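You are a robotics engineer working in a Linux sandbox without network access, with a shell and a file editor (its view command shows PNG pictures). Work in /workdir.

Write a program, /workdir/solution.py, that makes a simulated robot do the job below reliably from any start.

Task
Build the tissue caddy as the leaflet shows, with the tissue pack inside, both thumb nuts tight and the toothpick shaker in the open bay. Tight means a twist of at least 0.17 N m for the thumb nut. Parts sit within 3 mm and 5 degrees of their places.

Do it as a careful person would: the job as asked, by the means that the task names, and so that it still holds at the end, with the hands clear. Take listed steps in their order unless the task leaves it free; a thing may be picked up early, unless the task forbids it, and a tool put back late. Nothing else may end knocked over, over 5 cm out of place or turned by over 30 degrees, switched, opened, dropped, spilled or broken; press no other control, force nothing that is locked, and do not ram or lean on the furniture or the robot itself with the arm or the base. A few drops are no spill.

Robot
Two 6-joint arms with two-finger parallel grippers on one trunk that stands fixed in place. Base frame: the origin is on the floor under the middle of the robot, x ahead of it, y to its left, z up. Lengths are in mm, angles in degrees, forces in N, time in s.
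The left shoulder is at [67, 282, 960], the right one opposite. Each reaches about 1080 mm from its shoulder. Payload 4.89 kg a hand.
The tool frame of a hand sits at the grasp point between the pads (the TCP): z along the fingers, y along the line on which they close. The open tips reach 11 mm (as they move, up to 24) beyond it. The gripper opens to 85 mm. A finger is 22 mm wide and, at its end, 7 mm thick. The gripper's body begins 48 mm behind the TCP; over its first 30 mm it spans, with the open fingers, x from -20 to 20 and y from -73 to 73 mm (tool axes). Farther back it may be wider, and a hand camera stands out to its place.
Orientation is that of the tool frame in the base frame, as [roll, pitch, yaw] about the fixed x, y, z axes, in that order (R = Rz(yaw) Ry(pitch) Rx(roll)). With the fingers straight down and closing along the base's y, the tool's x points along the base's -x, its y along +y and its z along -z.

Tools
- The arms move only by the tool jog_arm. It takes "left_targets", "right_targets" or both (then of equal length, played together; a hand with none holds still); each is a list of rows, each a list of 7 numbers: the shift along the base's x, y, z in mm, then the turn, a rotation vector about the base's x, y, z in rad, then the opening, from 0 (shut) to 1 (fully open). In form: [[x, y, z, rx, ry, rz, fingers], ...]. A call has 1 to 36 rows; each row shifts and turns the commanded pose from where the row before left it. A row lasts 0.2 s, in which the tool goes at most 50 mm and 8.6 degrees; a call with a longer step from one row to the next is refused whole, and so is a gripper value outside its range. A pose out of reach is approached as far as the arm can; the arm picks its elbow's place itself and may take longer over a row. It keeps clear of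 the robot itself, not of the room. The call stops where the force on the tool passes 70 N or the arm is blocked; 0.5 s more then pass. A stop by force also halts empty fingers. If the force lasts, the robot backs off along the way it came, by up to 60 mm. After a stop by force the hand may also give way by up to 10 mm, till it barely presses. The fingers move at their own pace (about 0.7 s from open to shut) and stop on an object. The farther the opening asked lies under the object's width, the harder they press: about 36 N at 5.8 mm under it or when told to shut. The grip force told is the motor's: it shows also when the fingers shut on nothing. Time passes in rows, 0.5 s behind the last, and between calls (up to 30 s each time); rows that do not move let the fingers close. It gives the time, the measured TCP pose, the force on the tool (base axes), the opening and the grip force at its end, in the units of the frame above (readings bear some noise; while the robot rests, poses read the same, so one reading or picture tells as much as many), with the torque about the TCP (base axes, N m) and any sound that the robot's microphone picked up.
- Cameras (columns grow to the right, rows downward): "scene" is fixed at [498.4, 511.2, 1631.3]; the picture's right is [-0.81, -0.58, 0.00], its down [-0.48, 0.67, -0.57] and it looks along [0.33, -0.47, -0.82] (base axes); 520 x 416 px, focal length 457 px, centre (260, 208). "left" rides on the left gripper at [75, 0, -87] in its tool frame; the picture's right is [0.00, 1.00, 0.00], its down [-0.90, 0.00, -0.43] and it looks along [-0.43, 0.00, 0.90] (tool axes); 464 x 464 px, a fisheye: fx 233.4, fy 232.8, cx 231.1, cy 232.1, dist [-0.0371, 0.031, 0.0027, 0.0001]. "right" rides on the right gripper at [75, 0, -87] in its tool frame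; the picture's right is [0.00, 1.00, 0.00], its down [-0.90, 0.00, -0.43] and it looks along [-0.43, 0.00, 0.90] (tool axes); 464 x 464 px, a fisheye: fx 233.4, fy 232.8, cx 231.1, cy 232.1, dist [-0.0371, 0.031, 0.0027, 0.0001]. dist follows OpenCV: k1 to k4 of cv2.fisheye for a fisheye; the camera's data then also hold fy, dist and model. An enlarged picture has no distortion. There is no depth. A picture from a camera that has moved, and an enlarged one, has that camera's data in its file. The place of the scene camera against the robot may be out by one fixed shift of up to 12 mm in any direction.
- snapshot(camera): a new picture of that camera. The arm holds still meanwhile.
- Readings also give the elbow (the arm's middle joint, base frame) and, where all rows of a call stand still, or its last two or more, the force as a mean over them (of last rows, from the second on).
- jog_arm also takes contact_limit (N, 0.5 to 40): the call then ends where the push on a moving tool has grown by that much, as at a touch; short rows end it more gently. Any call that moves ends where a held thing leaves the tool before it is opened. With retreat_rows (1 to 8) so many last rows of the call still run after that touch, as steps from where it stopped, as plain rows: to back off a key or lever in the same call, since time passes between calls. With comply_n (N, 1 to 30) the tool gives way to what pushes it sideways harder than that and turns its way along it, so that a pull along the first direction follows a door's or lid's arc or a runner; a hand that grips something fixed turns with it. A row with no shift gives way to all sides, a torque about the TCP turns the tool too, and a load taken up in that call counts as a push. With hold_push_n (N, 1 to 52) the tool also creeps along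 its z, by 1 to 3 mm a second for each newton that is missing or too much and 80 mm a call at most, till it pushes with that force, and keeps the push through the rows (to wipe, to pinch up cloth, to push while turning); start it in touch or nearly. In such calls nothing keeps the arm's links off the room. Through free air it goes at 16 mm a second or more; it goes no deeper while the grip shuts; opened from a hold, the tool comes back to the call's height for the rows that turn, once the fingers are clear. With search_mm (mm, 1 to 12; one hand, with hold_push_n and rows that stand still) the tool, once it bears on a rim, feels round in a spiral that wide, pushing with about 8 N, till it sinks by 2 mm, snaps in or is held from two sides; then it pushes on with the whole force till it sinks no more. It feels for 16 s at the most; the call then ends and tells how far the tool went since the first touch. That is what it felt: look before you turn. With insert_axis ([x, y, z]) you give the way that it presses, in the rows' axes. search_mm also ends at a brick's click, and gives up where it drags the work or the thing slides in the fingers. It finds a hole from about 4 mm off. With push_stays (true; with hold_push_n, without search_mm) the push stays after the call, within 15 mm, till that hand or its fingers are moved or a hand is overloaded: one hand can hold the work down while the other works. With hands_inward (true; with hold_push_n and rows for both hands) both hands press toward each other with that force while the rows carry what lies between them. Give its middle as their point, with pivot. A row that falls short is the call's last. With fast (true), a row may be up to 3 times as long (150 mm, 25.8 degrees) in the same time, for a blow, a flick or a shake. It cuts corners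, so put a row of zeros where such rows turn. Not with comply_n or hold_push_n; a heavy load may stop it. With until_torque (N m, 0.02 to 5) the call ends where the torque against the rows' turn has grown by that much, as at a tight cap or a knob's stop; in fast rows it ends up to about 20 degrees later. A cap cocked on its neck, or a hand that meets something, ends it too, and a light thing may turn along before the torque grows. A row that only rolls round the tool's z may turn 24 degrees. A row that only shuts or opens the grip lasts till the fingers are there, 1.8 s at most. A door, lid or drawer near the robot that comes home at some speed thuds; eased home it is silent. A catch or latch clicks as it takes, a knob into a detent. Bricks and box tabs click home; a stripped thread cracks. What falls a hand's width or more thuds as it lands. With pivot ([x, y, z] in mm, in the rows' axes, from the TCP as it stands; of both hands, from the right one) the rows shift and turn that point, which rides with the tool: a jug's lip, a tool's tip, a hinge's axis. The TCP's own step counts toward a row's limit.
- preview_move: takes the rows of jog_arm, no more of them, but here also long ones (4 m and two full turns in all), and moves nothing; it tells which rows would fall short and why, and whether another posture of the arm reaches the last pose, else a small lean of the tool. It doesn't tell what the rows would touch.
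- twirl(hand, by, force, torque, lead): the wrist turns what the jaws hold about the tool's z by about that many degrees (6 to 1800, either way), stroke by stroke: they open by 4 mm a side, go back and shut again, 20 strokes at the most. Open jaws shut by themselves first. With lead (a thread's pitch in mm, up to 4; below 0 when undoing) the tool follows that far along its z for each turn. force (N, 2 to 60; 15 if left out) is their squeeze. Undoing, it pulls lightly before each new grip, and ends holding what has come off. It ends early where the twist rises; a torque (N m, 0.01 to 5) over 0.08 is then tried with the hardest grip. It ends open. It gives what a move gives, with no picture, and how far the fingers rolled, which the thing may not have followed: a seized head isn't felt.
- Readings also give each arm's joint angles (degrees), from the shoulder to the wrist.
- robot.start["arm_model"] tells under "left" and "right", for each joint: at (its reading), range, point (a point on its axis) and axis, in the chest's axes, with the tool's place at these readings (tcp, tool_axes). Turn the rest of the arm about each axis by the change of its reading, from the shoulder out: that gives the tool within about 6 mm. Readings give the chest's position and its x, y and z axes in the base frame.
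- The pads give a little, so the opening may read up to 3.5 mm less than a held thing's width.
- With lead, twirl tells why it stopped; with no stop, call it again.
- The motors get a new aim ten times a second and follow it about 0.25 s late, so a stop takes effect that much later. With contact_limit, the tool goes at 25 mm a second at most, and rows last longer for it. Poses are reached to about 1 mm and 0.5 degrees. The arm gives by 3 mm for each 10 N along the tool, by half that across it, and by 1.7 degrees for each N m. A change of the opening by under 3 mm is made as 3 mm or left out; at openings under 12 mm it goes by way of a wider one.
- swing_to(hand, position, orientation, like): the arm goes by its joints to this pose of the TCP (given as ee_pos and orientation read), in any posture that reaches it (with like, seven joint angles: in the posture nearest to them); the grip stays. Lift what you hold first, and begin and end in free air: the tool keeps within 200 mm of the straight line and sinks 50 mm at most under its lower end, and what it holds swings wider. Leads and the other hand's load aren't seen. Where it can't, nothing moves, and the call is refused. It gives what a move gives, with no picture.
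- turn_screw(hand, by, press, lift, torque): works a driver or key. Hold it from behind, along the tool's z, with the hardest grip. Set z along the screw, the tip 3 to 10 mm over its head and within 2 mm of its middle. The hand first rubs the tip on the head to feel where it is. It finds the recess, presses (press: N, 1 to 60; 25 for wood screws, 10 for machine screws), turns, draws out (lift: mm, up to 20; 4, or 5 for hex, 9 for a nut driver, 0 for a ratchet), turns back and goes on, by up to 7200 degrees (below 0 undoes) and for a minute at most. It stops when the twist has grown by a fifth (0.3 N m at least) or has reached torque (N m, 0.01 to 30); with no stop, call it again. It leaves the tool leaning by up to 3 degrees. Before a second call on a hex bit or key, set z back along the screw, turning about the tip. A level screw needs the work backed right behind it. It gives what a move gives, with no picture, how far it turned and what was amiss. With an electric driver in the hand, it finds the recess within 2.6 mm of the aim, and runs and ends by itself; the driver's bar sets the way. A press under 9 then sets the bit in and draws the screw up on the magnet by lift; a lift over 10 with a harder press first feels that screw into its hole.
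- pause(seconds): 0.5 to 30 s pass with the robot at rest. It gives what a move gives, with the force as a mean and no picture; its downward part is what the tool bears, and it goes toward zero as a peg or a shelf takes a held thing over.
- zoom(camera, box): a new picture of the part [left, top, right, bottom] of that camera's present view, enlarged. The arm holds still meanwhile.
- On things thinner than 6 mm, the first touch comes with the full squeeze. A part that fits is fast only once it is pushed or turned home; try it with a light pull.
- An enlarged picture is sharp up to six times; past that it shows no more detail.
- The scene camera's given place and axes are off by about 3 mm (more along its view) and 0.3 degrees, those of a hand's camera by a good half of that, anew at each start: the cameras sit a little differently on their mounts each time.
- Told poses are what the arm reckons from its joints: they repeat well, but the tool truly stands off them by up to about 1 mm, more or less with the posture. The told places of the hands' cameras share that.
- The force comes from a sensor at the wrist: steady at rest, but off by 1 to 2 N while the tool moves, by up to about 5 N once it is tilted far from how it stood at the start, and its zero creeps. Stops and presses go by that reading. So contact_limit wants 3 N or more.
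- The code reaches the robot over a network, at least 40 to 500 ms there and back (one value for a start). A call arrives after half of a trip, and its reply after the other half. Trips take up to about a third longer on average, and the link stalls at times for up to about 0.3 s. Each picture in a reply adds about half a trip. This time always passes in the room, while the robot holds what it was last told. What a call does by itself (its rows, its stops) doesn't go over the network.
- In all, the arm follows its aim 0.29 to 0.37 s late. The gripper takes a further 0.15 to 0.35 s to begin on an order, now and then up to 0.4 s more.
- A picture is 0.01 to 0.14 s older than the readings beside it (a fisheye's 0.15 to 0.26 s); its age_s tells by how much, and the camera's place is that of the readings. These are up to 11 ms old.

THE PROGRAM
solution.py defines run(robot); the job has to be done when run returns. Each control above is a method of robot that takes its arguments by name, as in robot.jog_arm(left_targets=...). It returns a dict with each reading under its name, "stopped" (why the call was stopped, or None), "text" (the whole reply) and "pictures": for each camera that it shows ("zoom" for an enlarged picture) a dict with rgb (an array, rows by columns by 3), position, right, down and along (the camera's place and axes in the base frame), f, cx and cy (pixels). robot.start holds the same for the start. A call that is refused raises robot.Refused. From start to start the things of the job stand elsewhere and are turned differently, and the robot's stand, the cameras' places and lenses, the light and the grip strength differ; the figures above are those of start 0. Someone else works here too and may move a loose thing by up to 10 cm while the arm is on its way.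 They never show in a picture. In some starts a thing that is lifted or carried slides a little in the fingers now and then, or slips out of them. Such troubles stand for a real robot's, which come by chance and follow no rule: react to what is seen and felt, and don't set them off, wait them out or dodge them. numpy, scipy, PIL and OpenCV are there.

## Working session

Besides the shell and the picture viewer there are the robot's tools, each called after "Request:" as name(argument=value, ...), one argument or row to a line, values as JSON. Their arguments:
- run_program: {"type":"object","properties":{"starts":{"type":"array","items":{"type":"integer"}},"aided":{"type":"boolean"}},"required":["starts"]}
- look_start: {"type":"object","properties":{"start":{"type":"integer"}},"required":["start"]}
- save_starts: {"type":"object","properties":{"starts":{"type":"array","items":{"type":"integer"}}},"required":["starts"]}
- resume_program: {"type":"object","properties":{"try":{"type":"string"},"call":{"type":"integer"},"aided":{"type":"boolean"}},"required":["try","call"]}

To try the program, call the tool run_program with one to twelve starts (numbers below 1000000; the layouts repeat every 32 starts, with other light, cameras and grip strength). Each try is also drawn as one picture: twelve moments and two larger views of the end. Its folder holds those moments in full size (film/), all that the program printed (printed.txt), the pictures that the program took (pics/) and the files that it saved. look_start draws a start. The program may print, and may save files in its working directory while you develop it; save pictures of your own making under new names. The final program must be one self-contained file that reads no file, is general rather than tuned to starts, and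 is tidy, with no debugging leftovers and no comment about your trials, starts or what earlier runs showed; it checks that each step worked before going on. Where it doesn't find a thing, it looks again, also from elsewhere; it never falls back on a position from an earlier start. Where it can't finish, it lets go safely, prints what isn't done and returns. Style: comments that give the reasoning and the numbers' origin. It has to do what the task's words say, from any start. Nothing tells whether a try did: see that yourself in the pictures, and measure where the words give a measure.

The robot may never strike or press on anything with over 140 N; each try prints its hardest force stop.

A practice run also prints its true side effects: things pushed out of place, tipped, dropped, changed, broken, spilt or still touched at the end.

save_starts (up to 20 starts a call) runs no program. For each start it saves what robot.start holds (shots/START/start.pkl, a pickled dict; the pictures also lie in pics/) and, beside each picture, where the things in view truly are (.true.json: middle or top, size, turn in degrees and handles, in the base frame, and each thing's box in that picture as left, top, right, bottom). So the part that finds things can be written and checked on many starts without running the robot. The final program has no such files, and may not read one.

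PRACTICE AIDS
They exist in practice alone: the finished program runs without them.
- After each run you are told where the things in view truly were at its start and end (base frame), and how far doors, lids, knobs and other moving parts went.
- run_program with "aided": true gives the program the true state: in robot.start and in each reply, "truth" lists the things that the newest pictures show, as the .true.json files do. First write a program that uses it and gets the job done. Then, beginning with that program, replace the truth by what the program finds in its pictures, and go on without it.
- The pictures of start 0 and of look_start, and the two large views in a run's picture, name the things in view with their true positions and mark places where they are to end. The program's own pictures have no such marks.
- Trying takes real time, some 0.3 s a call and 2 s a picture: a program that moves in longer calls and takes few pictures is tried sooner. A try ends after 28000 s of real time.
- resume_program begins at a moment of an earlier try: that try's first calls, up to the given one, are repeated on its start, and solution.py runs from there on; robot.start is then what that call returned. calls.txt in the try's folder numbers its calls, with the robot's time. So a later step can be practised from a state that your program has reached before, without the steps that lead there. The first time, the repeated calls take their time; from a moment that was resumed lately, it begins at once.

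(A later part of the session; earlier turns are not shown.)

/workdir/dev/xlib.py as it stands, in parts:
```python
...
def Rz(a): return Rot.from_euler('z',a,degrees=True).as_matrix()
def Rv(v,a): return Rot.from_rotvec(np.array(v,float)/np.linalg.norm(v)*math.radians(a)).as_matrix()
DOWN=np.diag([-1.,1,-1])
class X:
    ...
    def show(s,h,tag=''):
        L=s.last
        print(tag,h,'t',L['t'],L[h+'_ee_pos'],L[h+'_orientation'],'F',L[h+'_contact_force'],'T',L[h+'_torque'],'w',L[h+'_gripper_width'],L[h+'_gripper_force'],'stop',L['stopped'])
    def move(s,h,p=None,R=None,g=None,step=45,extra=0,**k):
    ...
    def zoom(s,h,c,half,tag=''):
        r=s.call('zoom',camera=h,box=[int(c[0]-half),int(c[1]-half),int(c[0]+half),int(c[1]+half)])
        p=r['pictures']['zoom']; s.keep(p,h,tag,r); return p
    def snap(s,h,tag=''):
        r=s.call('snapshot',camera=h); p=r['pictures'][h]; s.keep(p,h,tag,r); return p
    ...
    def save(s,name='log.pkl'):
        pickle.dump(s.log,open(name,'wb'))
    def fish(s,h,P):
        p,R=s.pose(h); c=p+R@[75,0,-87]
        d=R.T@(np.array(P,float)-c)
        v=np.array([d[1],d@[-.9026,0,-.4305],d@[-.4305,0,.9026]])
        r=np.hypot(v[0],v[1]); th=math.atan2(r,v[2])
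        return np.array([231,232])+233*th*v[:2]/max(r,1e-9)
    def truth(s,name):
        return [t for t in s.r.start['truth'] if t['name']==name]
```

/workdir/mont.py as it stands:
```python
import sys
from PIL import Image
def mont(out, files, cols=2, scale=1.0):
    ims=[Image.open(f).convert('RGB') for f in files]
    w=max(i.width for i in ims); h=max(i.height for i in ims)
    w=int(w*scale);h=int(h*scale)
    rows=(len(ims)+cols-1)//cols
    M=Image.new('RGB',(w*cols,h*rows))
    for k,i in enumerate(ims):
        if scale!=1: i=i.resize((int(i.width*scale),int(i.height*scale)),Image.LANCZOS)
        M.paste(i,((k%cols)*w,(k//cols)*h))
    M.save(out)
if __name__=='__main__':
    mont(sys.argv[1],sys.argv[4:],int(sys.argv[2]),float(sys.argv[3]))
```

View /workdir/tmp/a.png

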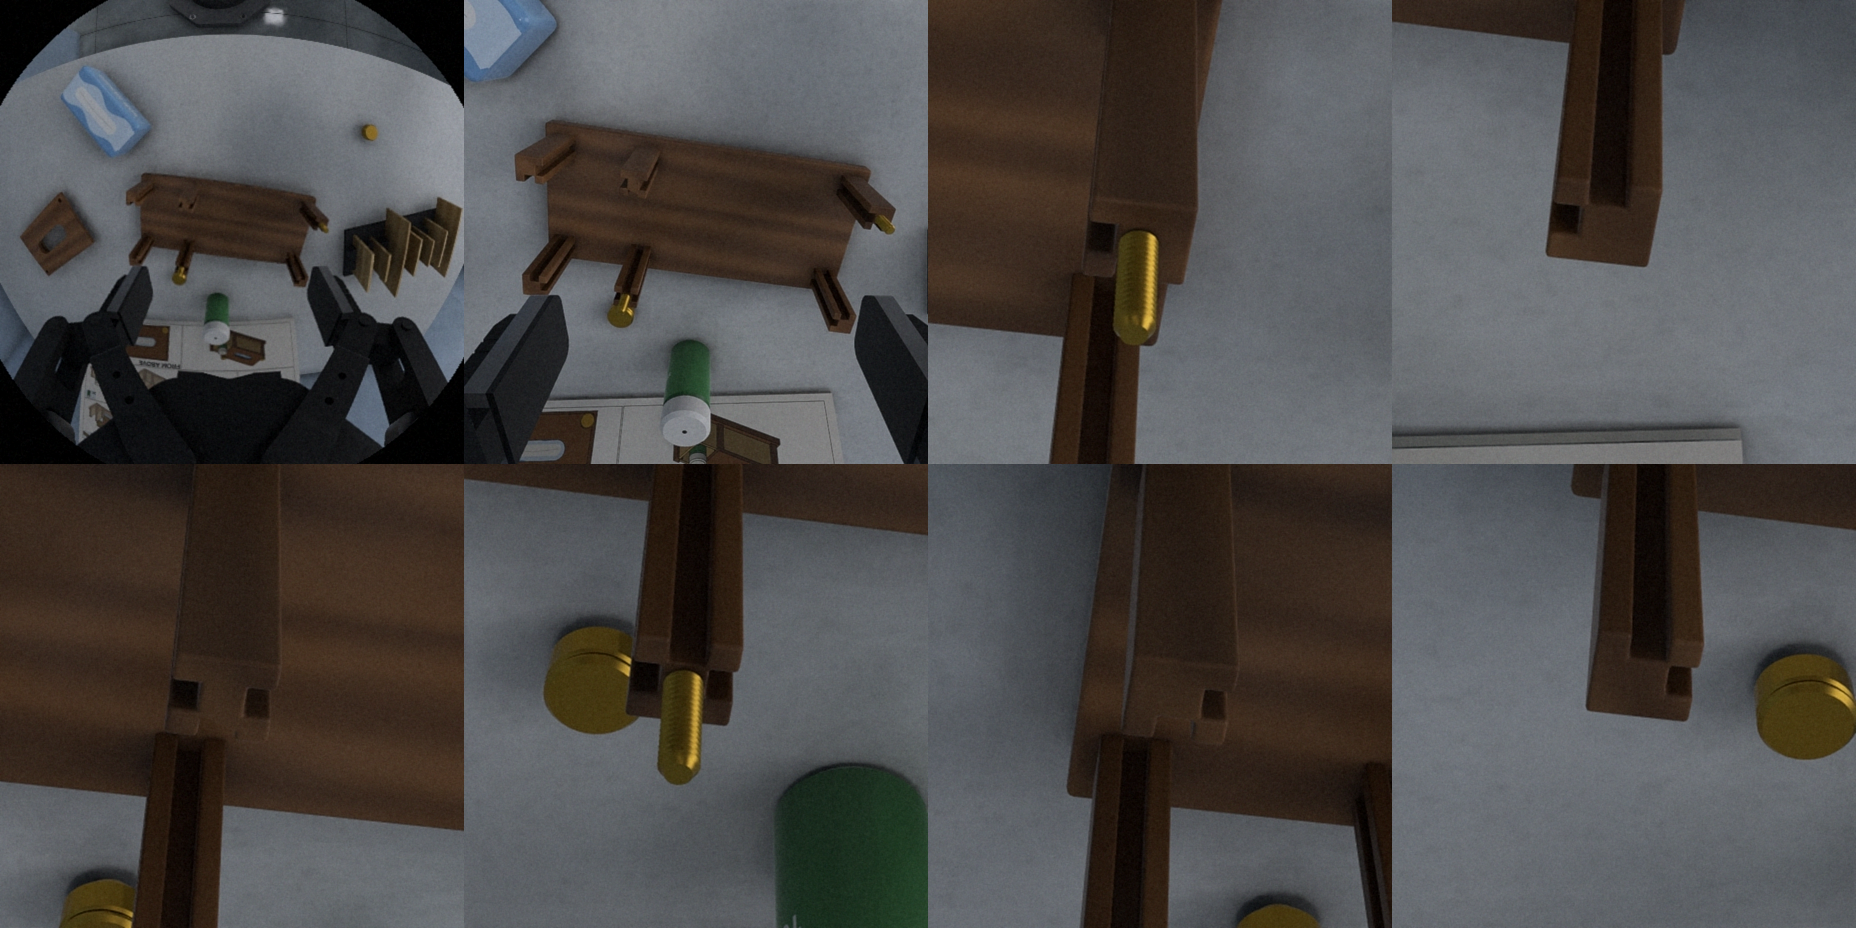

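View /workdir/runs/004_start0/film.png

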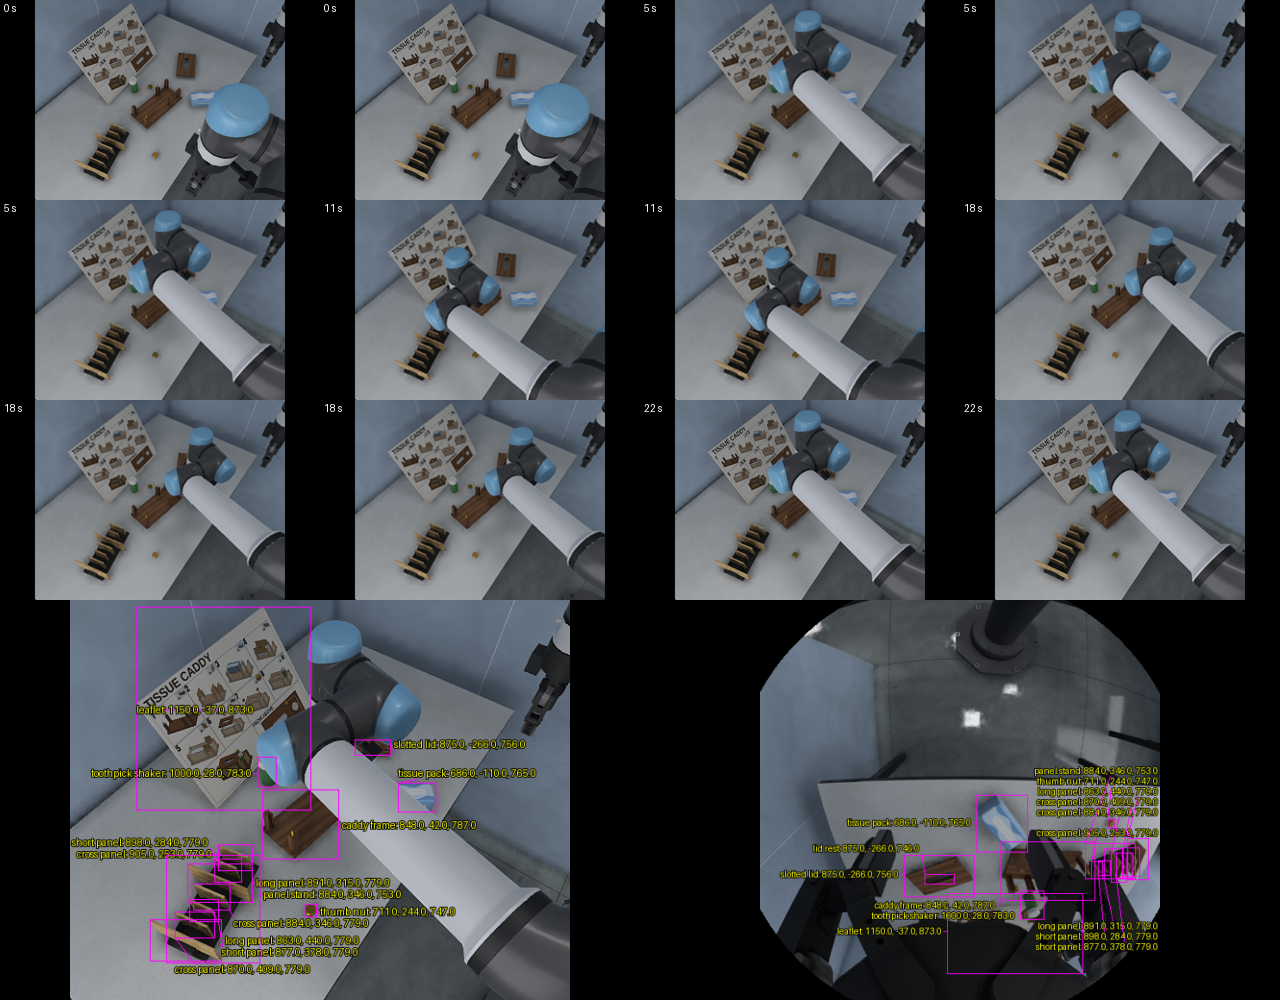

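```bash
cd /workdir && cat > dev/e2.py <<'EOF'
def run(robot):
    x=X(robot)
    print([t for t in robot.start['truth'] if t['name']=='leaflet'])
    fr=x.truth('caddy frame')[0]; c=np.array(fr['centre']); F=Rz(fr['yaw'])
    # frame from several sides with the right hand
    for yaw,off in ((0,(-40,0)),(90,(0,-40)),(-90,(0,40)),(170,(0,0))):
        x.move('right',[c[0]+off[0],c[1]+off[1],900],Rz(yaw)@DOWN,extra=1); x.show('right')
        x.snap('right','frame')
        x.zoom('right',x.fish('right',c),130,'frame')
        for u in(-108,43,108):
            for v in (-42,42):
                P=c+F@[u,v,25]
                if yaw in(0,170) and v==42 or yaw==90 and u==43 or yaw==-90 and u==-108: x.zoom('right',x.fish('right',P),39,'post %d %d'%(u,v))
    for nm,z,half in (('slotted lid',860,120),('tissue pack',880,100),('thumb nut',810,39)):
        t=x.truth(nm)[0]; c=np.array(t['centre'])
        for yaw in (0,100):
            x.move('right',[c[0],c[1],900],Rz(yaw)@DOWN)
            x.move('right',[c[0],c[1],z],extra=1); x.show('right')
            x.zoom('right',x.fish('right',c),half,nm)
            x.move('right',[c[0],c[1],900])
    x.move('right',[600,-300,1000],DOWN)
    for nm,z,half in (('panel stand',880,130),('toothpick shaker',900,50)):
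        t=x.truth(nm)[0]; c=np.array(t['centre'])
        for yaw in (0,100,-70):
            x.move('left',[c[0],c[1],z],Rz(yaw)@DOWN,extra=1); x.show('left')
            x.zoom('left',x.fish('left',c),half,nm)
    x.save()
EOF
cat dev/xlib.py dev/e2.py > solution.py
```

```text
(no output)
```

Request:
run_program(
  starts=[12],
  aided=true,
)

```text
start 12: the program crashed; ended at 18 s after 25 calls; force stops 0; side effects: none; picture: runs/006_start12/film.png
truly, at the start (base frame, mm): caddy frame middle [820.0, -103.0, 787.0], turned -87.0 degrees; cross panel middle [781.0, 142.0, 779.0], turned -37.0 degrees; cross panel middle [838.0, 219.0, 779.0], turned -37.0 degrees; cross panel middle [876.0, 271.0, 779.0], turned -37.0 degrees; long panel middle [895.0, 296.0, 779.0], turned -37.0 degrees; long panel middle [819.0, 194.0, 779.0], turned -37.0 degrees; short panel middle [800.0, 168.0, 779.0], turned -37.0 degrees; short panel middle [857.0, 245.0, 779.0], turned -37.0 degrees; tissue pack middle [754.0, -409.0, 765.0], turned -160.0 degrees; slotted lid middle [895.0, -334.0, 756.0], turned -95.0 degrees; toothpick shaker middle [648.0, 78.0, 783.0], turned -32.0 degrees; thumb nut middle [714.0, -12.0, 747.0], turned 134.0 degrees; thumb nut middle [934.0, 1.0, 747.0], turned -52.0 degrees; panel stand middle [838.0, 219.0, 753.0], turned -127.0 degrees
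truly, at the end (base frame, mm): caddy frame middle [820.0, -103.0, 787.0], turned -87.0 degrees; cross panel middle [781.0, 142.0, 779.0], turned -37.0 degrees; cross panel middle [838.0, 219.0, 779.0], turned -37.0 degrees; cross panel middle [876.0, 271.0, 779.0], turned -37.0 degrees; long panel middle [895.0, 296.0, 779.0], turned -37.0 degrees; long panel middle [819.0, 194.0, 779.0], turned -37.0 degrees; short panel middle [800.0, 168.0, 779.0], turned -37.0 degrees; short panel middle [857.0, 245.0, 779.0], turned -37.0 degrees; tissue pack middle [754.0, -409.0, 765.0], turned -160.0 degrees; slotted lid middle [895.0, -334.0, 756.0], turned -95.0 degrees; toothpick shaker middle [648.0, 78.0, 783.0], turned -32.0 degrees; thumb nut middle [714.0, -12.0, 747.0], turned 134.0 degrees; thumb nut middle [934.0, 1.0, 747.0], turned -52.0 degrees; lid rest middle [895.0, -334.0, 746.0], turned -95.0 degrees; leaflet middle [1111.0, -126.0, 873.0], turned -101.0 degrees; panel stand middle [838.0, 219.0, 753.0], turned -127.0 degrees
[]
 right t 2.3 [780.2, -102.7, 899.6] [180.0, -0.1, -180.0] F [-0.2, -0.5, 0.2] T [0.06, -0.03, 0.02] w 85.1 0.0 stop None
 right t 6.1 [819.8, -142.0, 900.5] [179.7, 0.1, -90.2] F [0.0, 0.3, -0.1] T [-0.07, 0.0, 0.0] w 85.1 0.1 stop None
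 right t 12.1 [819.7, -61.5, 900.2] [-179.8, 0.1, 90.0] F [0.3, -0.6, -0.4] T [0.09, 0.02, -0.01] w 85.1 0.1 stop None
 right t 15.2 [820.3, -91.8, 900.0] [-179.8, 0.1, 18.8] F [-0.2, 0.0, -0.3] T [0.0, -0.05, -0.01] w 85.1 0.0 stop None
 right t 17.8 [819.5, -93.0, 860.2] [-179.8, 0.1, 18.4] F [-0.2, -0.2, 0.0] T [0.02, -0.04, 0.01] w 85.1 0.1 stop None
Traceback (most recent call last):
  File "solution.py", line 70, in run
    x.zoom('right',x.fish('right',c),half,nm)
    ~~~~~~^^^^^^^^^^^^^^^^^^^^^^^^^^^^^^^^^^^
  File "solution.py", line 36, in zoom
    r=s.call('zoom',camera=h,box=[int(c[0]-half),int(c[1]-half),int(c[0]+half),int(c[1]+half)])
  File "solution.py", line 17, in call
    r=getattr(s.r,name)(**k)
Refused: 557 is not a number from 0 to 464
```

```bash
cd /workdir; R=$(ls -d runs/* | tail -1); python3 mont.py tmp/a.png 6 0.7 $(ls $R/pics/*_zoom.png)
```

```text
(no output)
```

View /workdir/tmp/a.png

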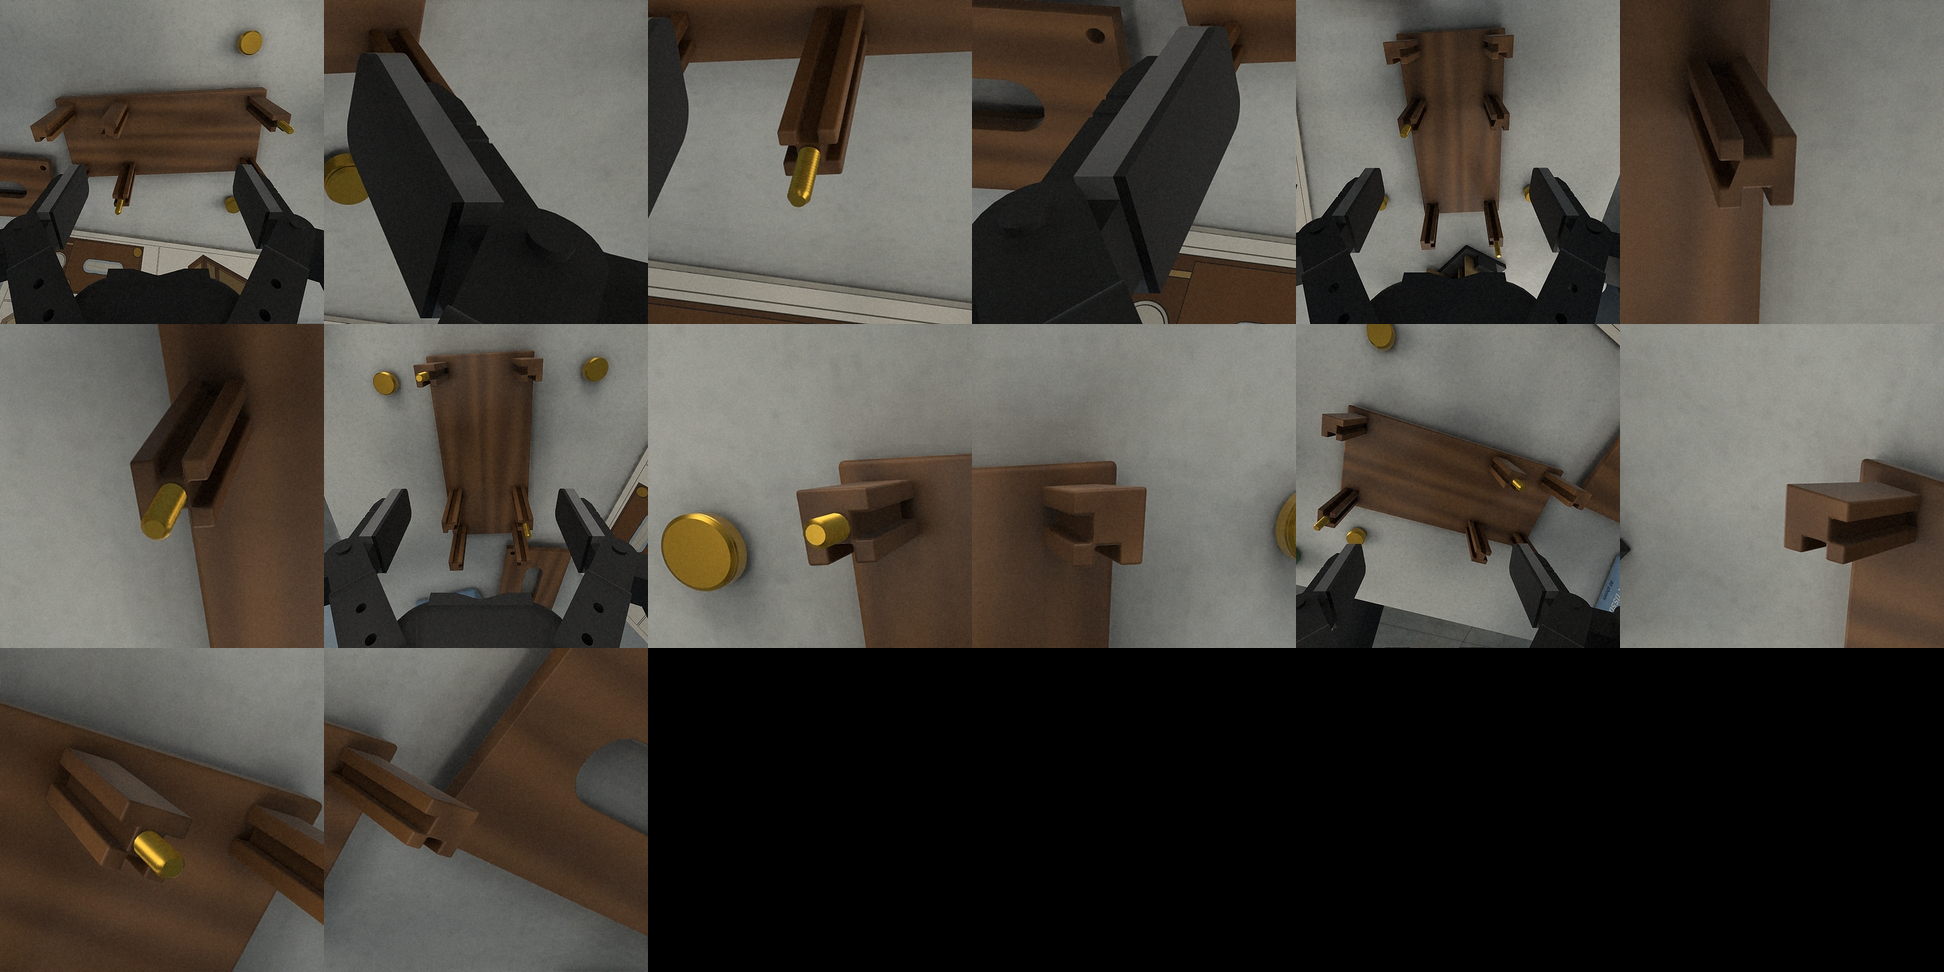

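```bash
cd /workdir && cat > dev/e2.py <<'EOF'
def run(robot):
    x=X(robot)
    for nm,z,half in (('slotted lid',860,120),('tissue pack',880,100)):
        t=x.truth(nm)[0]; c=np.array(t['centre'])
        for yaw in (0,90,-80):
            x.move('right',[c[0],c[1],z+20],Rz(yaw)@DOWN,extra=1); x.show('right')
            x.zoom('right',x.fish('right',c),half,nm)
    t=x.truth('slotted lid')[0]; c=np.array(t['centre'])
    x.move('right',[c[0]-130,c[1],900],DOWN)
    x.move('right',[c[0]-110,c[1],850],Rv([0,1,0],-35)@DOWN,extra=1); x.show('right'); x.zoom('right',x.fish('right',c),100,'lidside')
    x.move('right',[600,-300,1000],DOWN)
    for nm,z,half in (('panel stand',890,130),('toothpick shaker',900,50),('thumb nut',790,39)):
        t=x.truth(nm)[0]; c=np.array(t['centre'])
        if nm=='thumb nut': x.move('left',[c[0],c[1],900],DOWN)
        for yaw in ((0,90,-80) if nm!='thumb nut' else (0,)):
            x.move('left',[c[0],c[1],z],Rz(yaw)@DOWN,extra=1); x.show('left')
            x.zoom('left',x.fish('left',c),half,nm)
    x.move('left',[c[0]-10,c[1],790],Rv([0,1,0],-40)@DOWN,extra=1); x.zoom('left',x.fish('left',c),39,nm)
    x.move('left',[c[0],c[1],950],DOWN)
    for g in (1,.5,.2,0):
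        x.move('left',g=g,extra=4); x.show('left'); x.zoom('left',[231,300],120,'fingers')
    x.save()
EOF
cat dev/xlib.py dev/e2.py > solution.py
```

```text
(no output)
```

Request:
run_program(
  starts=[12],
  aided=true,
)

```text
start 12: the program ran to its end; ended at 71 s after 42 calls; force stops 0; side effects: none; picture: runs/007_start12/film.png
truly, at the start (base frame, mm): caddy frame middle [820.0, -103.0, 787.0], turned -87.0 degrees; cross panel middle [781.0, 142.0, 779.0], turned -37.0 degrees; cross panel middle [838.0, 219.0, 779.0], turned -37.0 degrees; cross panel middle [876.0, 271.0, 779.0], turned -37.0 degrees; long panel middle [895.0, 296.0, 779.0], turned -37.0 degrees; long panel middle [819.0, 194.0, 779.0], turned -37.0 degrees; short panel middle [800.0, 168.0, 779.0], turned -37.0 degrees; short panel middle [857.0, 245.0, 779.0], turned -37.0 degrees; tissue pack middle [754.0, -409.0, 765.0], turned -160.0 degrees; slotted lid middle [895.0, -334.0, 756.0], turned -95.0 degrees; toothpick shaker middle [648.0, 78.0, 783.0], turned -32.0 degrees; thumb nut middle [714.0, -12.0, 747.0], turned 134.0 degrees; thumb nut middle [934.0, 1.0, 747.0], turned -52.0 degrees; panel stand middle [838.0, 219.0, 753.0], turned -127.0 degrees
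truly, at the end (base frame, mm): caddy frame middle [820.0, -103.0, 787.0], turned -87.0 degrees; cross panel middle [781.0, 142.0, 779.0], turned -37.0 degrees; cross panel middle [838.0, 219.0, 779.0], turned -37.0 degrees; cross panel middle [876.0, 271.0, 779.0], turned -37.0 degrees; long panel middle [895.0, 296.0, 779.0], turned -37.0 degrees; long panel middle [819.0, 194.0, 779.0], turned -37.0 degrees; short panel middle [800.0, 168.0, 779.0], turned -37.0 degrees; short panel middle [857.0, 245.0, 779.0], turned -37.0 degrees; tissue pack middle [754.0, -409.0, 765.0], turned -160.0 degrees; slotted lid middle [895.0, -334.0, 756.0], turned -95.0 degrees; toothpick shaker middle [648.0, 78.0, 783.0], turned -32.0 degrees; thumb nut middle [714.0, -12.0, 747.0], turned 134.0 degrees; thumb nut middle [934.0, 1.0, 747.0], turned -52.0 degrees; panel stand middle [838.0, 219.0, 753.0], turned -127.0 degrees; lid rest middle [895.0, -334.0, 746.0], turned -95.0 degrees; leaflet middle [1111.0, -126.0, 873.0], turned -101.0 degrees
 right t 2.9 [894.6, -334.0, 880.1] [180.0, -0.1, 179.9] F [0.1, 0.0, 0.1] T [-0.02, 0.01, 0.0] w 85.1 0.0 stop None
 right t 6.3 [894.5, -333.8, 880.4] [179.9, 0.0, -90.0] F [-0.1, -0.3, -0.4] T [0.02, -0.03, -0.01] w 85.1 0.1 stop None
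 right t 11.7 [894.5, -334.1, 880.3] [-180.0, 0.0, 99.8] F [0.1, 0.0, 0.0] T [-0.01, 0.0, -0.01] w 85.1 0.1 stop None
 right t 14.7 [753.3, -408.5, 900.3] [179.9, 0.1, 179.9] F [-0.1, -0.4, -0.2] T [0.07, -0.02, -0.01] w 85.1 0.0 stop None
 right t 18.1 [753.6, -408.4, 900.5] [179.8, 0.1, -89.8] F [0.1, 0.0, 0.0] T [0.0, 0.01, 0.01] w 85.1 0.0 stop None
 right t 23.5 [753.4, -408.8, 900.2] [179.9, 0.1, 100.1] F [0.3, -0.1, -0.2] T [0.01, 0.03, 0.0] w 85.1 0.1 stop None
 right t 28.2 [784.3, -333.7, 850.6] [179.8, 34.8, -180.0] F [0.2, -2.1, -3.1] T [0.2, -0.24, 0.11] w 85.1 0.0 stop None
 left t 32.8 [837.7, 218.8, 889.9] [-180.0, -0.1, 180.0] F [0.4, 0.1, 0.2] T [-0.03, 0.05, 0.0] w 85.1 0.0 stop None
 left t 36.2 [837.8, 219.1, 890.3] [179.8, 0.0, -90.1] F [-0.2, -0.4, -0.1] T [0.05, -0.02, 0.0] w 85.1 0.0 stop None
 left t 41.6 [837.9, 219.1, 890.8] [-179.8, 0.1, 100.2] F [0.4, -0.5, 0.2] T [0.06, 0.06, 0.02] w 85.1 0.1 stop None
 left t 44.6 [647.7, 77.6, 900.6] [179.9, 0.0, -179.8] F [0.4, 0.2, -0.1] T [-0.04, 0.07, 0.01] w 85.1 0.0 stop None
 left t 48.0 [648.2, 77.8, 900.6] [179.8, 0.1, -89.9] F [0.1, -0.1, -0.1] T [0.01, 0.04, 0.01] w 85.1 0.0 stop None
 left t 53.4 [648.1, 77.7, 900.6] [-179.8, 0.1, 100.1] F [0.0, 0.1, 0.0] T [-0.02, 0.02, 0.0] w 85.1 0.0 stop None
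 left t 57.7 [713.9, -12.2, 790.5] [179.9, -0.1, 179.6] F [-0.2, -0.1, 0.5] T [0.01, -0.03, 0.0] w 85.1 0.0 stop None
 left t 63.3 [714.2, -12.0, 950.0] [-179.9, 0.1, 179.9] F [0.0, 0.1, 0.0] T [-0.03, 0.01, 0.01] w 85.1 0.0 stop None
 left t 65.9 [714.2, -12.0, 950.0] [-179.9, 0.1, 179.9] F [-0.3, 0.1, -0.2] T [-0.02, -0.03, 0.02] w 42.6 0.1 stop None
 left t 68.3 [714.2, -12.0, 950.0] [-179.9, 0.1, 179.9] F [0.2, -0.1, 0.2] T [0.02, 0.02, 0.02] w 17.1 0.1 stop None
 left t 70.5 [714.2, -12.0, 950.0] [-179.9, 0.1, 179.9] F [0.0, -0.1, 0.0] T [0.0, 0.01, 0.02] w 0.0 19.4 stop None
```

```bash
cd /workdir; R=$(ls -d runs/* | tail -1); python3 mont.py tmp/a.png 5 0.85 $(ls $R/pics/*_zoom.png)
```

```text
(no output)
```

View /workdir/tmp/a.png

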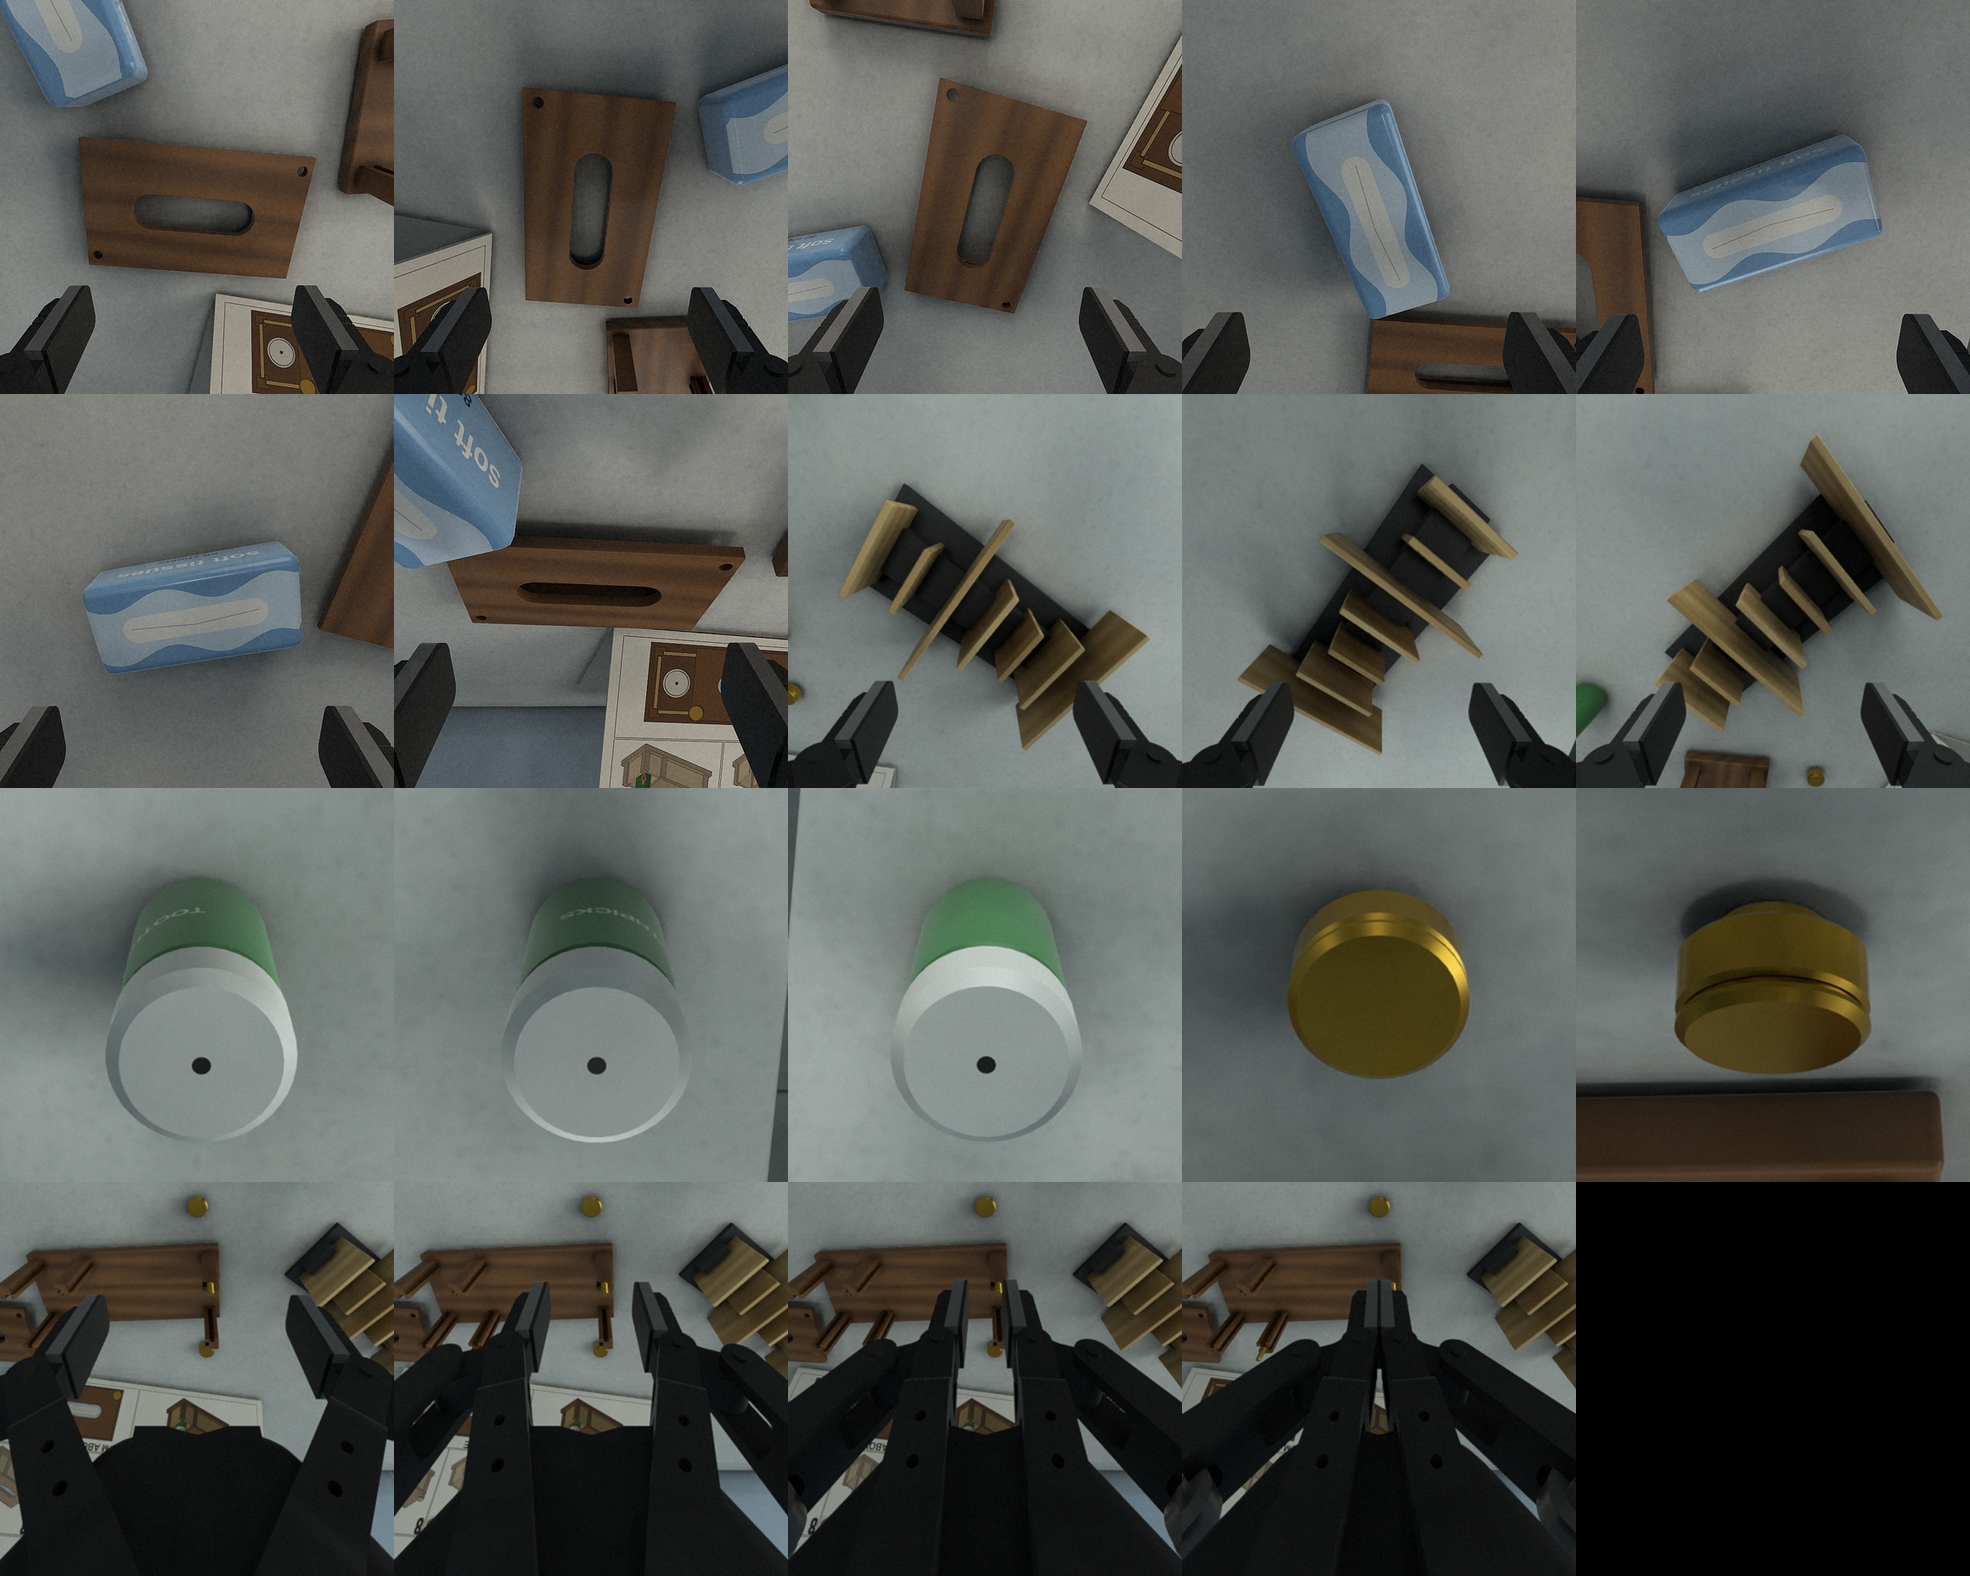

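```bash
cd /workdir && cat > dev/pics.py <<'EOF'
import json,glob,numpy as np,cv2
from PIL import Image
def load(f):
    d=json.load(open(f.replace('.png','.json')))
    for k in('position','right','down','along'): d[k]=np.array(d[k],float)
    d['rgb']=np.array(Image.open(f).convert('RGB')); d['file']=f
    return d
def proj(p,P):
    d=P-p['position']; x,y,z=d@p['right'],d@p['down'],d@p['along']
    return np.stack([p['cx']+p['f']*x/z,p['cy']+p['f']*y/z],-1)
def rect(p,o,yaw,z,ur,vr,s=12,off=-0.5):
    a=np.radians(yaw); u=np.arange(ur[0]*s,ur[1]*s)/s; v=np.arange(vr[1]*s,vr[0]*s,-1)/s
    U,V=np.meshgrid(u,v)
    P=np.stack([o[0]+U*np.cos(a)-V*np.sin(a),o[1]+U*np.sin(a)+V*np.cos(a),U*0+z],-1)
    q=(proj(p,P)+off).astype(np.float32)
    return cv2.remap(p['rgb'],q[...,0],q[...,1],cv2.INTER_CUBIC)
EOF
cat runs/006_start12/pics/*_zoom.json | sed 's/}/}\n/g' | head -4; python3 - <<'EOF'
import sys; sys.path.insert(0,'dev')
from pics import *
fs=sorted(glob.glob('runs/006_start12/pics/*_zoom.png'))
out=[]
for k,(u,v) in ((2,(43,42)),(6,(43,42)),(12,(43,42)),(5,(43,-42)),(8,(-108,-42)),(9,(-108,42)),(10+1,(-108,42)),(13,(108,42))):
    p=load(fs[k]); im=rect(p,(820,-103),-87,812,(u-16,u+16),(v-16,v+16))
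    im=np.clip((im/255.)**.7*330,0,255).astype(np.uint8)
    for t in range(0,33,4):
        im[min(t*12,383),::6]=255; im[::6,min(t*12,383)]=255
    out.append(im)
Image.fromarray(np.vstack([np.hstack(out[:4]),np.hstack(out[4:])])).save('tmp/a.png')
EOF
```

```text
{"position": [705.7, -102.5, 987.6], "right": [0.0008, 1.0, 0.0009], "down": [0.9023, -0.0011, 0.4311], "along": [0.4311, 0.0004, -0.9023], "f": 307.3, "cx": 234.4, "cy": 191.9, "age_s": 0.245}
{"position": [705.7, -102.7, 987.7], "right": [0.0009, 1.0, 0.0011], "down": [0.9022, -0.0012, 0.4313], "along": [0.4313, 0.0005, -0.9022], "f": 965.0, "cx": -277.2, "cy": -60.6, "age_s": 0.231}
{"position": [705.7, -102.7, 987.8], "right": [0.001, 1.0, 0.0012], "down": [0.9021, -0.0013, 0.4317], "along": [0.4317, 0.0006, -0.9021], "f": 1170.2, "cx": 465.4, "cy": -141.3, "age_s": 0.228}
{"position": [705.7, -102.7, 987.8], "right": [0.001, 1.0, 0.0012], "down": [0.902, -0.0013, 0.4317], "along": [0.4317, 0.0006, -0.902], "f": 969.5, "cx": 721.0, "cy": -100.4, "age_s": 0.237}
```

View /workdir/tmp/a.png

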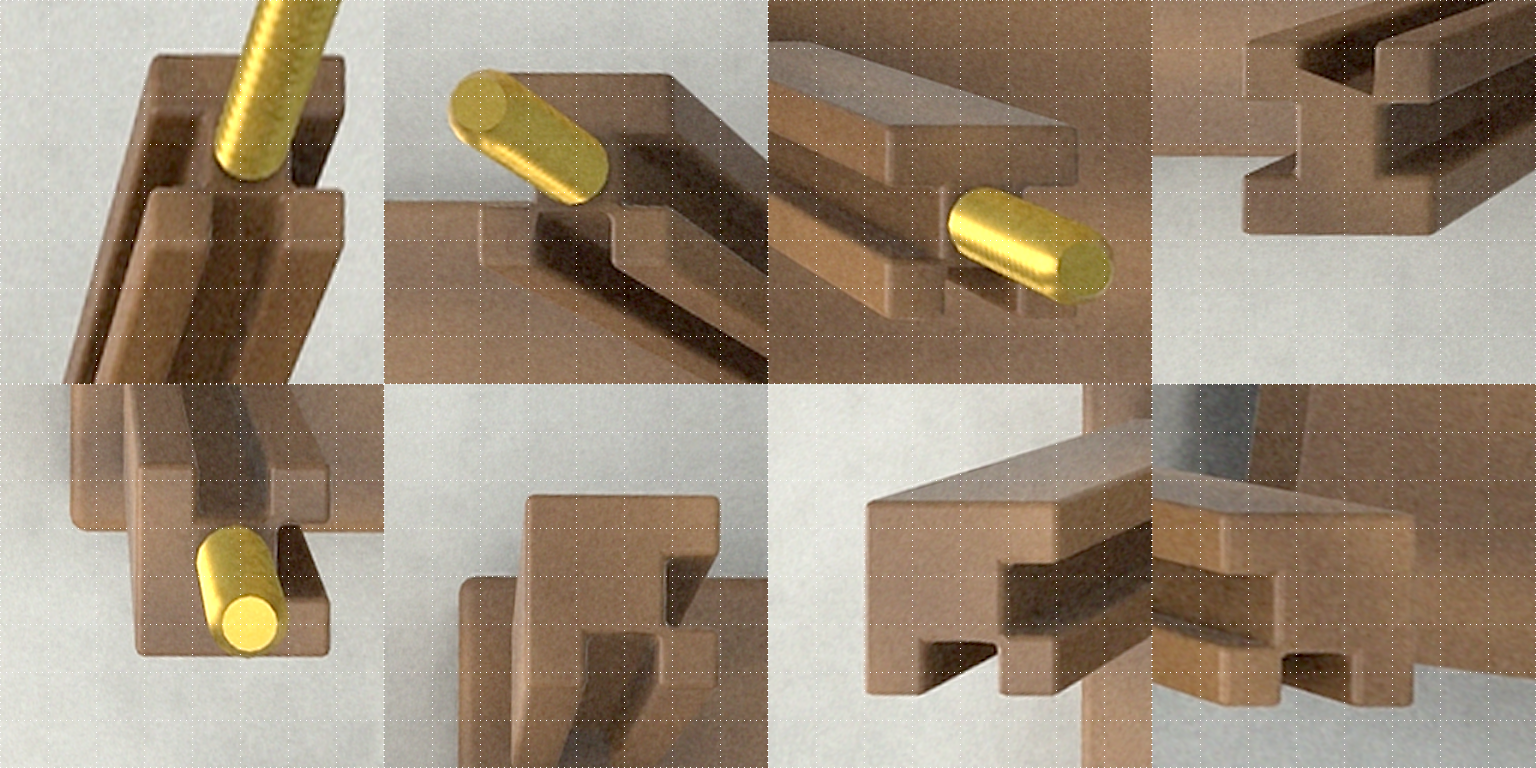

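```bash
cd /workdir && cat > dev/geo1.py <<'EOF'
import sys; sys.path.insert(0,'dev')
from pics import *
from scipy.spatial.transform import Rotation as Rot
from scipy.optimize import least_squares
from scipy.ndimage import map_coordinates, gaussian_filter1d
np.set_printoptions(precision=2,suppress=True,linewidth=150)
def prism(poly,z0,z1,n=6):
    poly=np.array(poly,float); e=np.roll(poly,-1,0)-poly; N=np.stack([e[:,1],-e[:,0],0*e[:,0]],1); N/=np.linalg.norm(N,axis=1)[:,None]
    S=[]
    for i in range(len(poly)):
        a=poly[i]; 
        for t in np.linspace(.15,.85,n):
            d=np.r_[e[i],0]/np.linalg.norm(e[i])
            S.append([np.r_[a+t*e[i],z1],d,N[i],[0,0,1]]); S.append([np.r_[a+t*e[i],z0],d,N[i],[0,0,-1]])
            S.append([np.r_[a,z0+t*(z1-z0)],[0,0,1],N[i],N[i-1]])
    pl=[np.r_[N[i],N[i,:2]@poly[i]] for i in range(len(poly))]+[[0,0,1,z1],[0,0,-1,-z0]]
    return np.array(S,float),np.array(pl,float)
def box(x0,x1,y0,y1,z0,z1,n=6): return prism([[x0,y0],[x1,y0],[x1,y1],[x0,y1]],z0,z1,n)
def hit(pl,o,d):
    nd=d@pl[:,:3].T; t=(pl[:,3]-pl[:,:3]@o)/np.where(abs(nd)<1e-9,1e-9,nd)
    a=np.where(nd<0,t,-1e9).max(1); b=np.where(nd>=0,t,1e9).min(1)
    return np.where((a<b)&(b>0),a,np.inf)
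def camfix(p,c):
    A=np.stack([p['right'],p['down'],p['along']],1); q=dict(p)
    q['position']=p['position']+A@c[:3]; A=A@Rot.from_rotvec(np.radians(c[3:6])).as_matrix()
    q['right'],q['down'],q['along']=A.T; return q
def feat(rgb):
    a=rgb.astype(float)+6; return np.log(a[...,0]/a[...,2])
def measure(p,parts,R,t,w,kind):
    S=np.concatenate([a for a,b in parts]); o=R.T@(p['position']-t); v=S[:,0]-o
    sil=(np.einsum('ij,ij->i',v,S[:,2])<0)!=(np.einsum('ij,ij->i',v,S[:,3])<0)
    W=S[:,0]@R.T+t; q=proj(p,W); q2=proj(p,W+.01*S[:,1]@R.T); tg=q2-q; tg/=np.linalg.norm(tg,axis=1)[:,None]; n=np.stack([tg[:,1],-tg[:,0]],1)
    m=np.cross(v,S[:,1]); m/=np.linalg.norm(m,axis=1)[:,None]; m*=np.sign(np.einsum('ij,ij->i',m,S[:,2]+S[:,3]))[:,None]
    n*=np.sign(np.einsum('ij,ij->i',proj(p,W+.01*m@R.T)-q,n))[:,None]
    px=np.linalg.norm(v,axis=1)/p['f']
    ok=sil&(q>w+3).all(1)&(q<460-w).all(1)
    for a,pl in parts:
        for k in (1.5,w): ok&=np.isinf(hit(pl,o,v+m*px[:,None]*k))
    s=np.arange(-w,w+.01,.25); X=q[:,None]+s[None,:,None]*n[:,None]
    F=feat(p['rgb']); G=-np.log(p['rgb'].astype(float).mean(2)+6)
    pr=lambda F: sum(map_coordinates(F,[X[...,1]-.5+j*tg[:,None,1],X[...,0]-.5+j*tg[:,None,0]],order=1) for j in(-2,-1,0,1,2))/5
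    f=pr(F); g=-gaussian_filter1d(f if kind=='c' else -pr(p['rgb'][...,2]/255.),4,axis=1,order=1)
    k=g[:,2:-2].argmax(1)+2; i=np.arange(len(k)); a,b,c=g[i,k-1],g[i,k],g[i,k+1]
    d=s[k]+.25*np.clip(.5*(a-c)/(a-2*b+c-1e-12),-1,1)
    ok&=(f[:,0]-f[:,-1]>.25)&(p['rgb'][np.clip(X[:,-1,1],0,463).astype(int),np.clip(X[:,-1,0],0,463).astype(int),1]>70)
    return np.where(ok)[0],(q+d[:,None]*n)[ok],n[ok]
def fit(pics,model,g0,pose0,free,kind='b',ws=(14,7,4,3),cam0=None,camw=1):
    x=np.r_[g0,pose0,np.zeros(6) if cam0 is None else cam0]; ng=len(g0); x0=x.copy()
    def un(x): return model(x[:ng]),Rot.from_euler('z',x[ng+2],degrees=True).as_matrix(),np.r_[x[ng:ng+2],740],x[ng+3:]
    for w in ws:
        parts,R,t,c=un(x); M=[measure(camfix(p,c),parts,R,t,w,kind) for p in pics]
        def res(x):
            parts,R,t,c=un(x); W=np.concatenate([a[:,0] for a,b in parts])@R.T+t
            r=[np.einsum('ij,ij->i',proj(camfix(p,c),W[i])-q,n) for p,(i,q,n) in zip(pics,M)]
            return np.concatenate(r+[(x-x0)[:ng]*np.where(free,.01,100),(x-x0)[-6:]*np.r_[.1,.1,.1,1,1,1]*camw])
        s=least_squares(res,x,loss='soft_l1',f_scale=.5); x=s.x
    r=res(x); print('n',len(r),'mad',np.median(abs(r)),'geo',x[:ng],'pose',x[ng:ng+3],'cam',x[-6:])
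    return x
if __name__=='__main__':
    def frame(g):
        L,Wd,T,u0,u1,u2,v,H,h=g
        return [box(-L,L,-Wd,Wd,0,T,20)]+[box(u-h,u+h,s*v-h,s*v+h,T,H,4) for u in(u0,u1,u2) for s in(-1,1)]
    g0=[119,54,12,-106,45,106,41,73,8]
    pics=[load(f) for f in sorted(glob.glob('runs/006_start12/pics/*_zoom.png'))]
    for kind in 'bc': fit(pics,frame,g0,[820,-103,-87],np.ones(9),kind,ws=(25,14,7,4,3))
    pics=[load(f) for f in sorted(glob.glob('runs/004_start0/pics/*_zoom.png'))]
    fit(pics,frame,g0,[848,42,-98],np.ones(9),'b',ws=(25,14,7,4,3))
EOF
python3 dev/geo1.py
```

```text
n 661 mad 0.3063722657896512 geo [ 118.31   53.58   11.67 -104.4    45.25  105.01   39.89   74.26    7.84] pose [ 821.51 -102.16  -86.8 ] cam [ 0.53 -1.14  1.12  0.03  0.26 -0.35]
n 656 mad 0.3285762937428088 geo [ 118.41   53.56    9.93 -104.6    45.48  105.22   39.98   72.52    7.75] pose [ 821.51 -102.09  -86.77] cam [ 0.44 -2.03  2.3   0.    0.28 -0.38]
n 286 mad 0.13865668080561333 geo [ 118.85   53.48   15.47 -105.03   44.93  104.97   40.12   77.85    7.96] pose [847.25  41.67 -98.37] cam [-0.24 -1.25  2.17  0.05 -0.06 -0.12]
```

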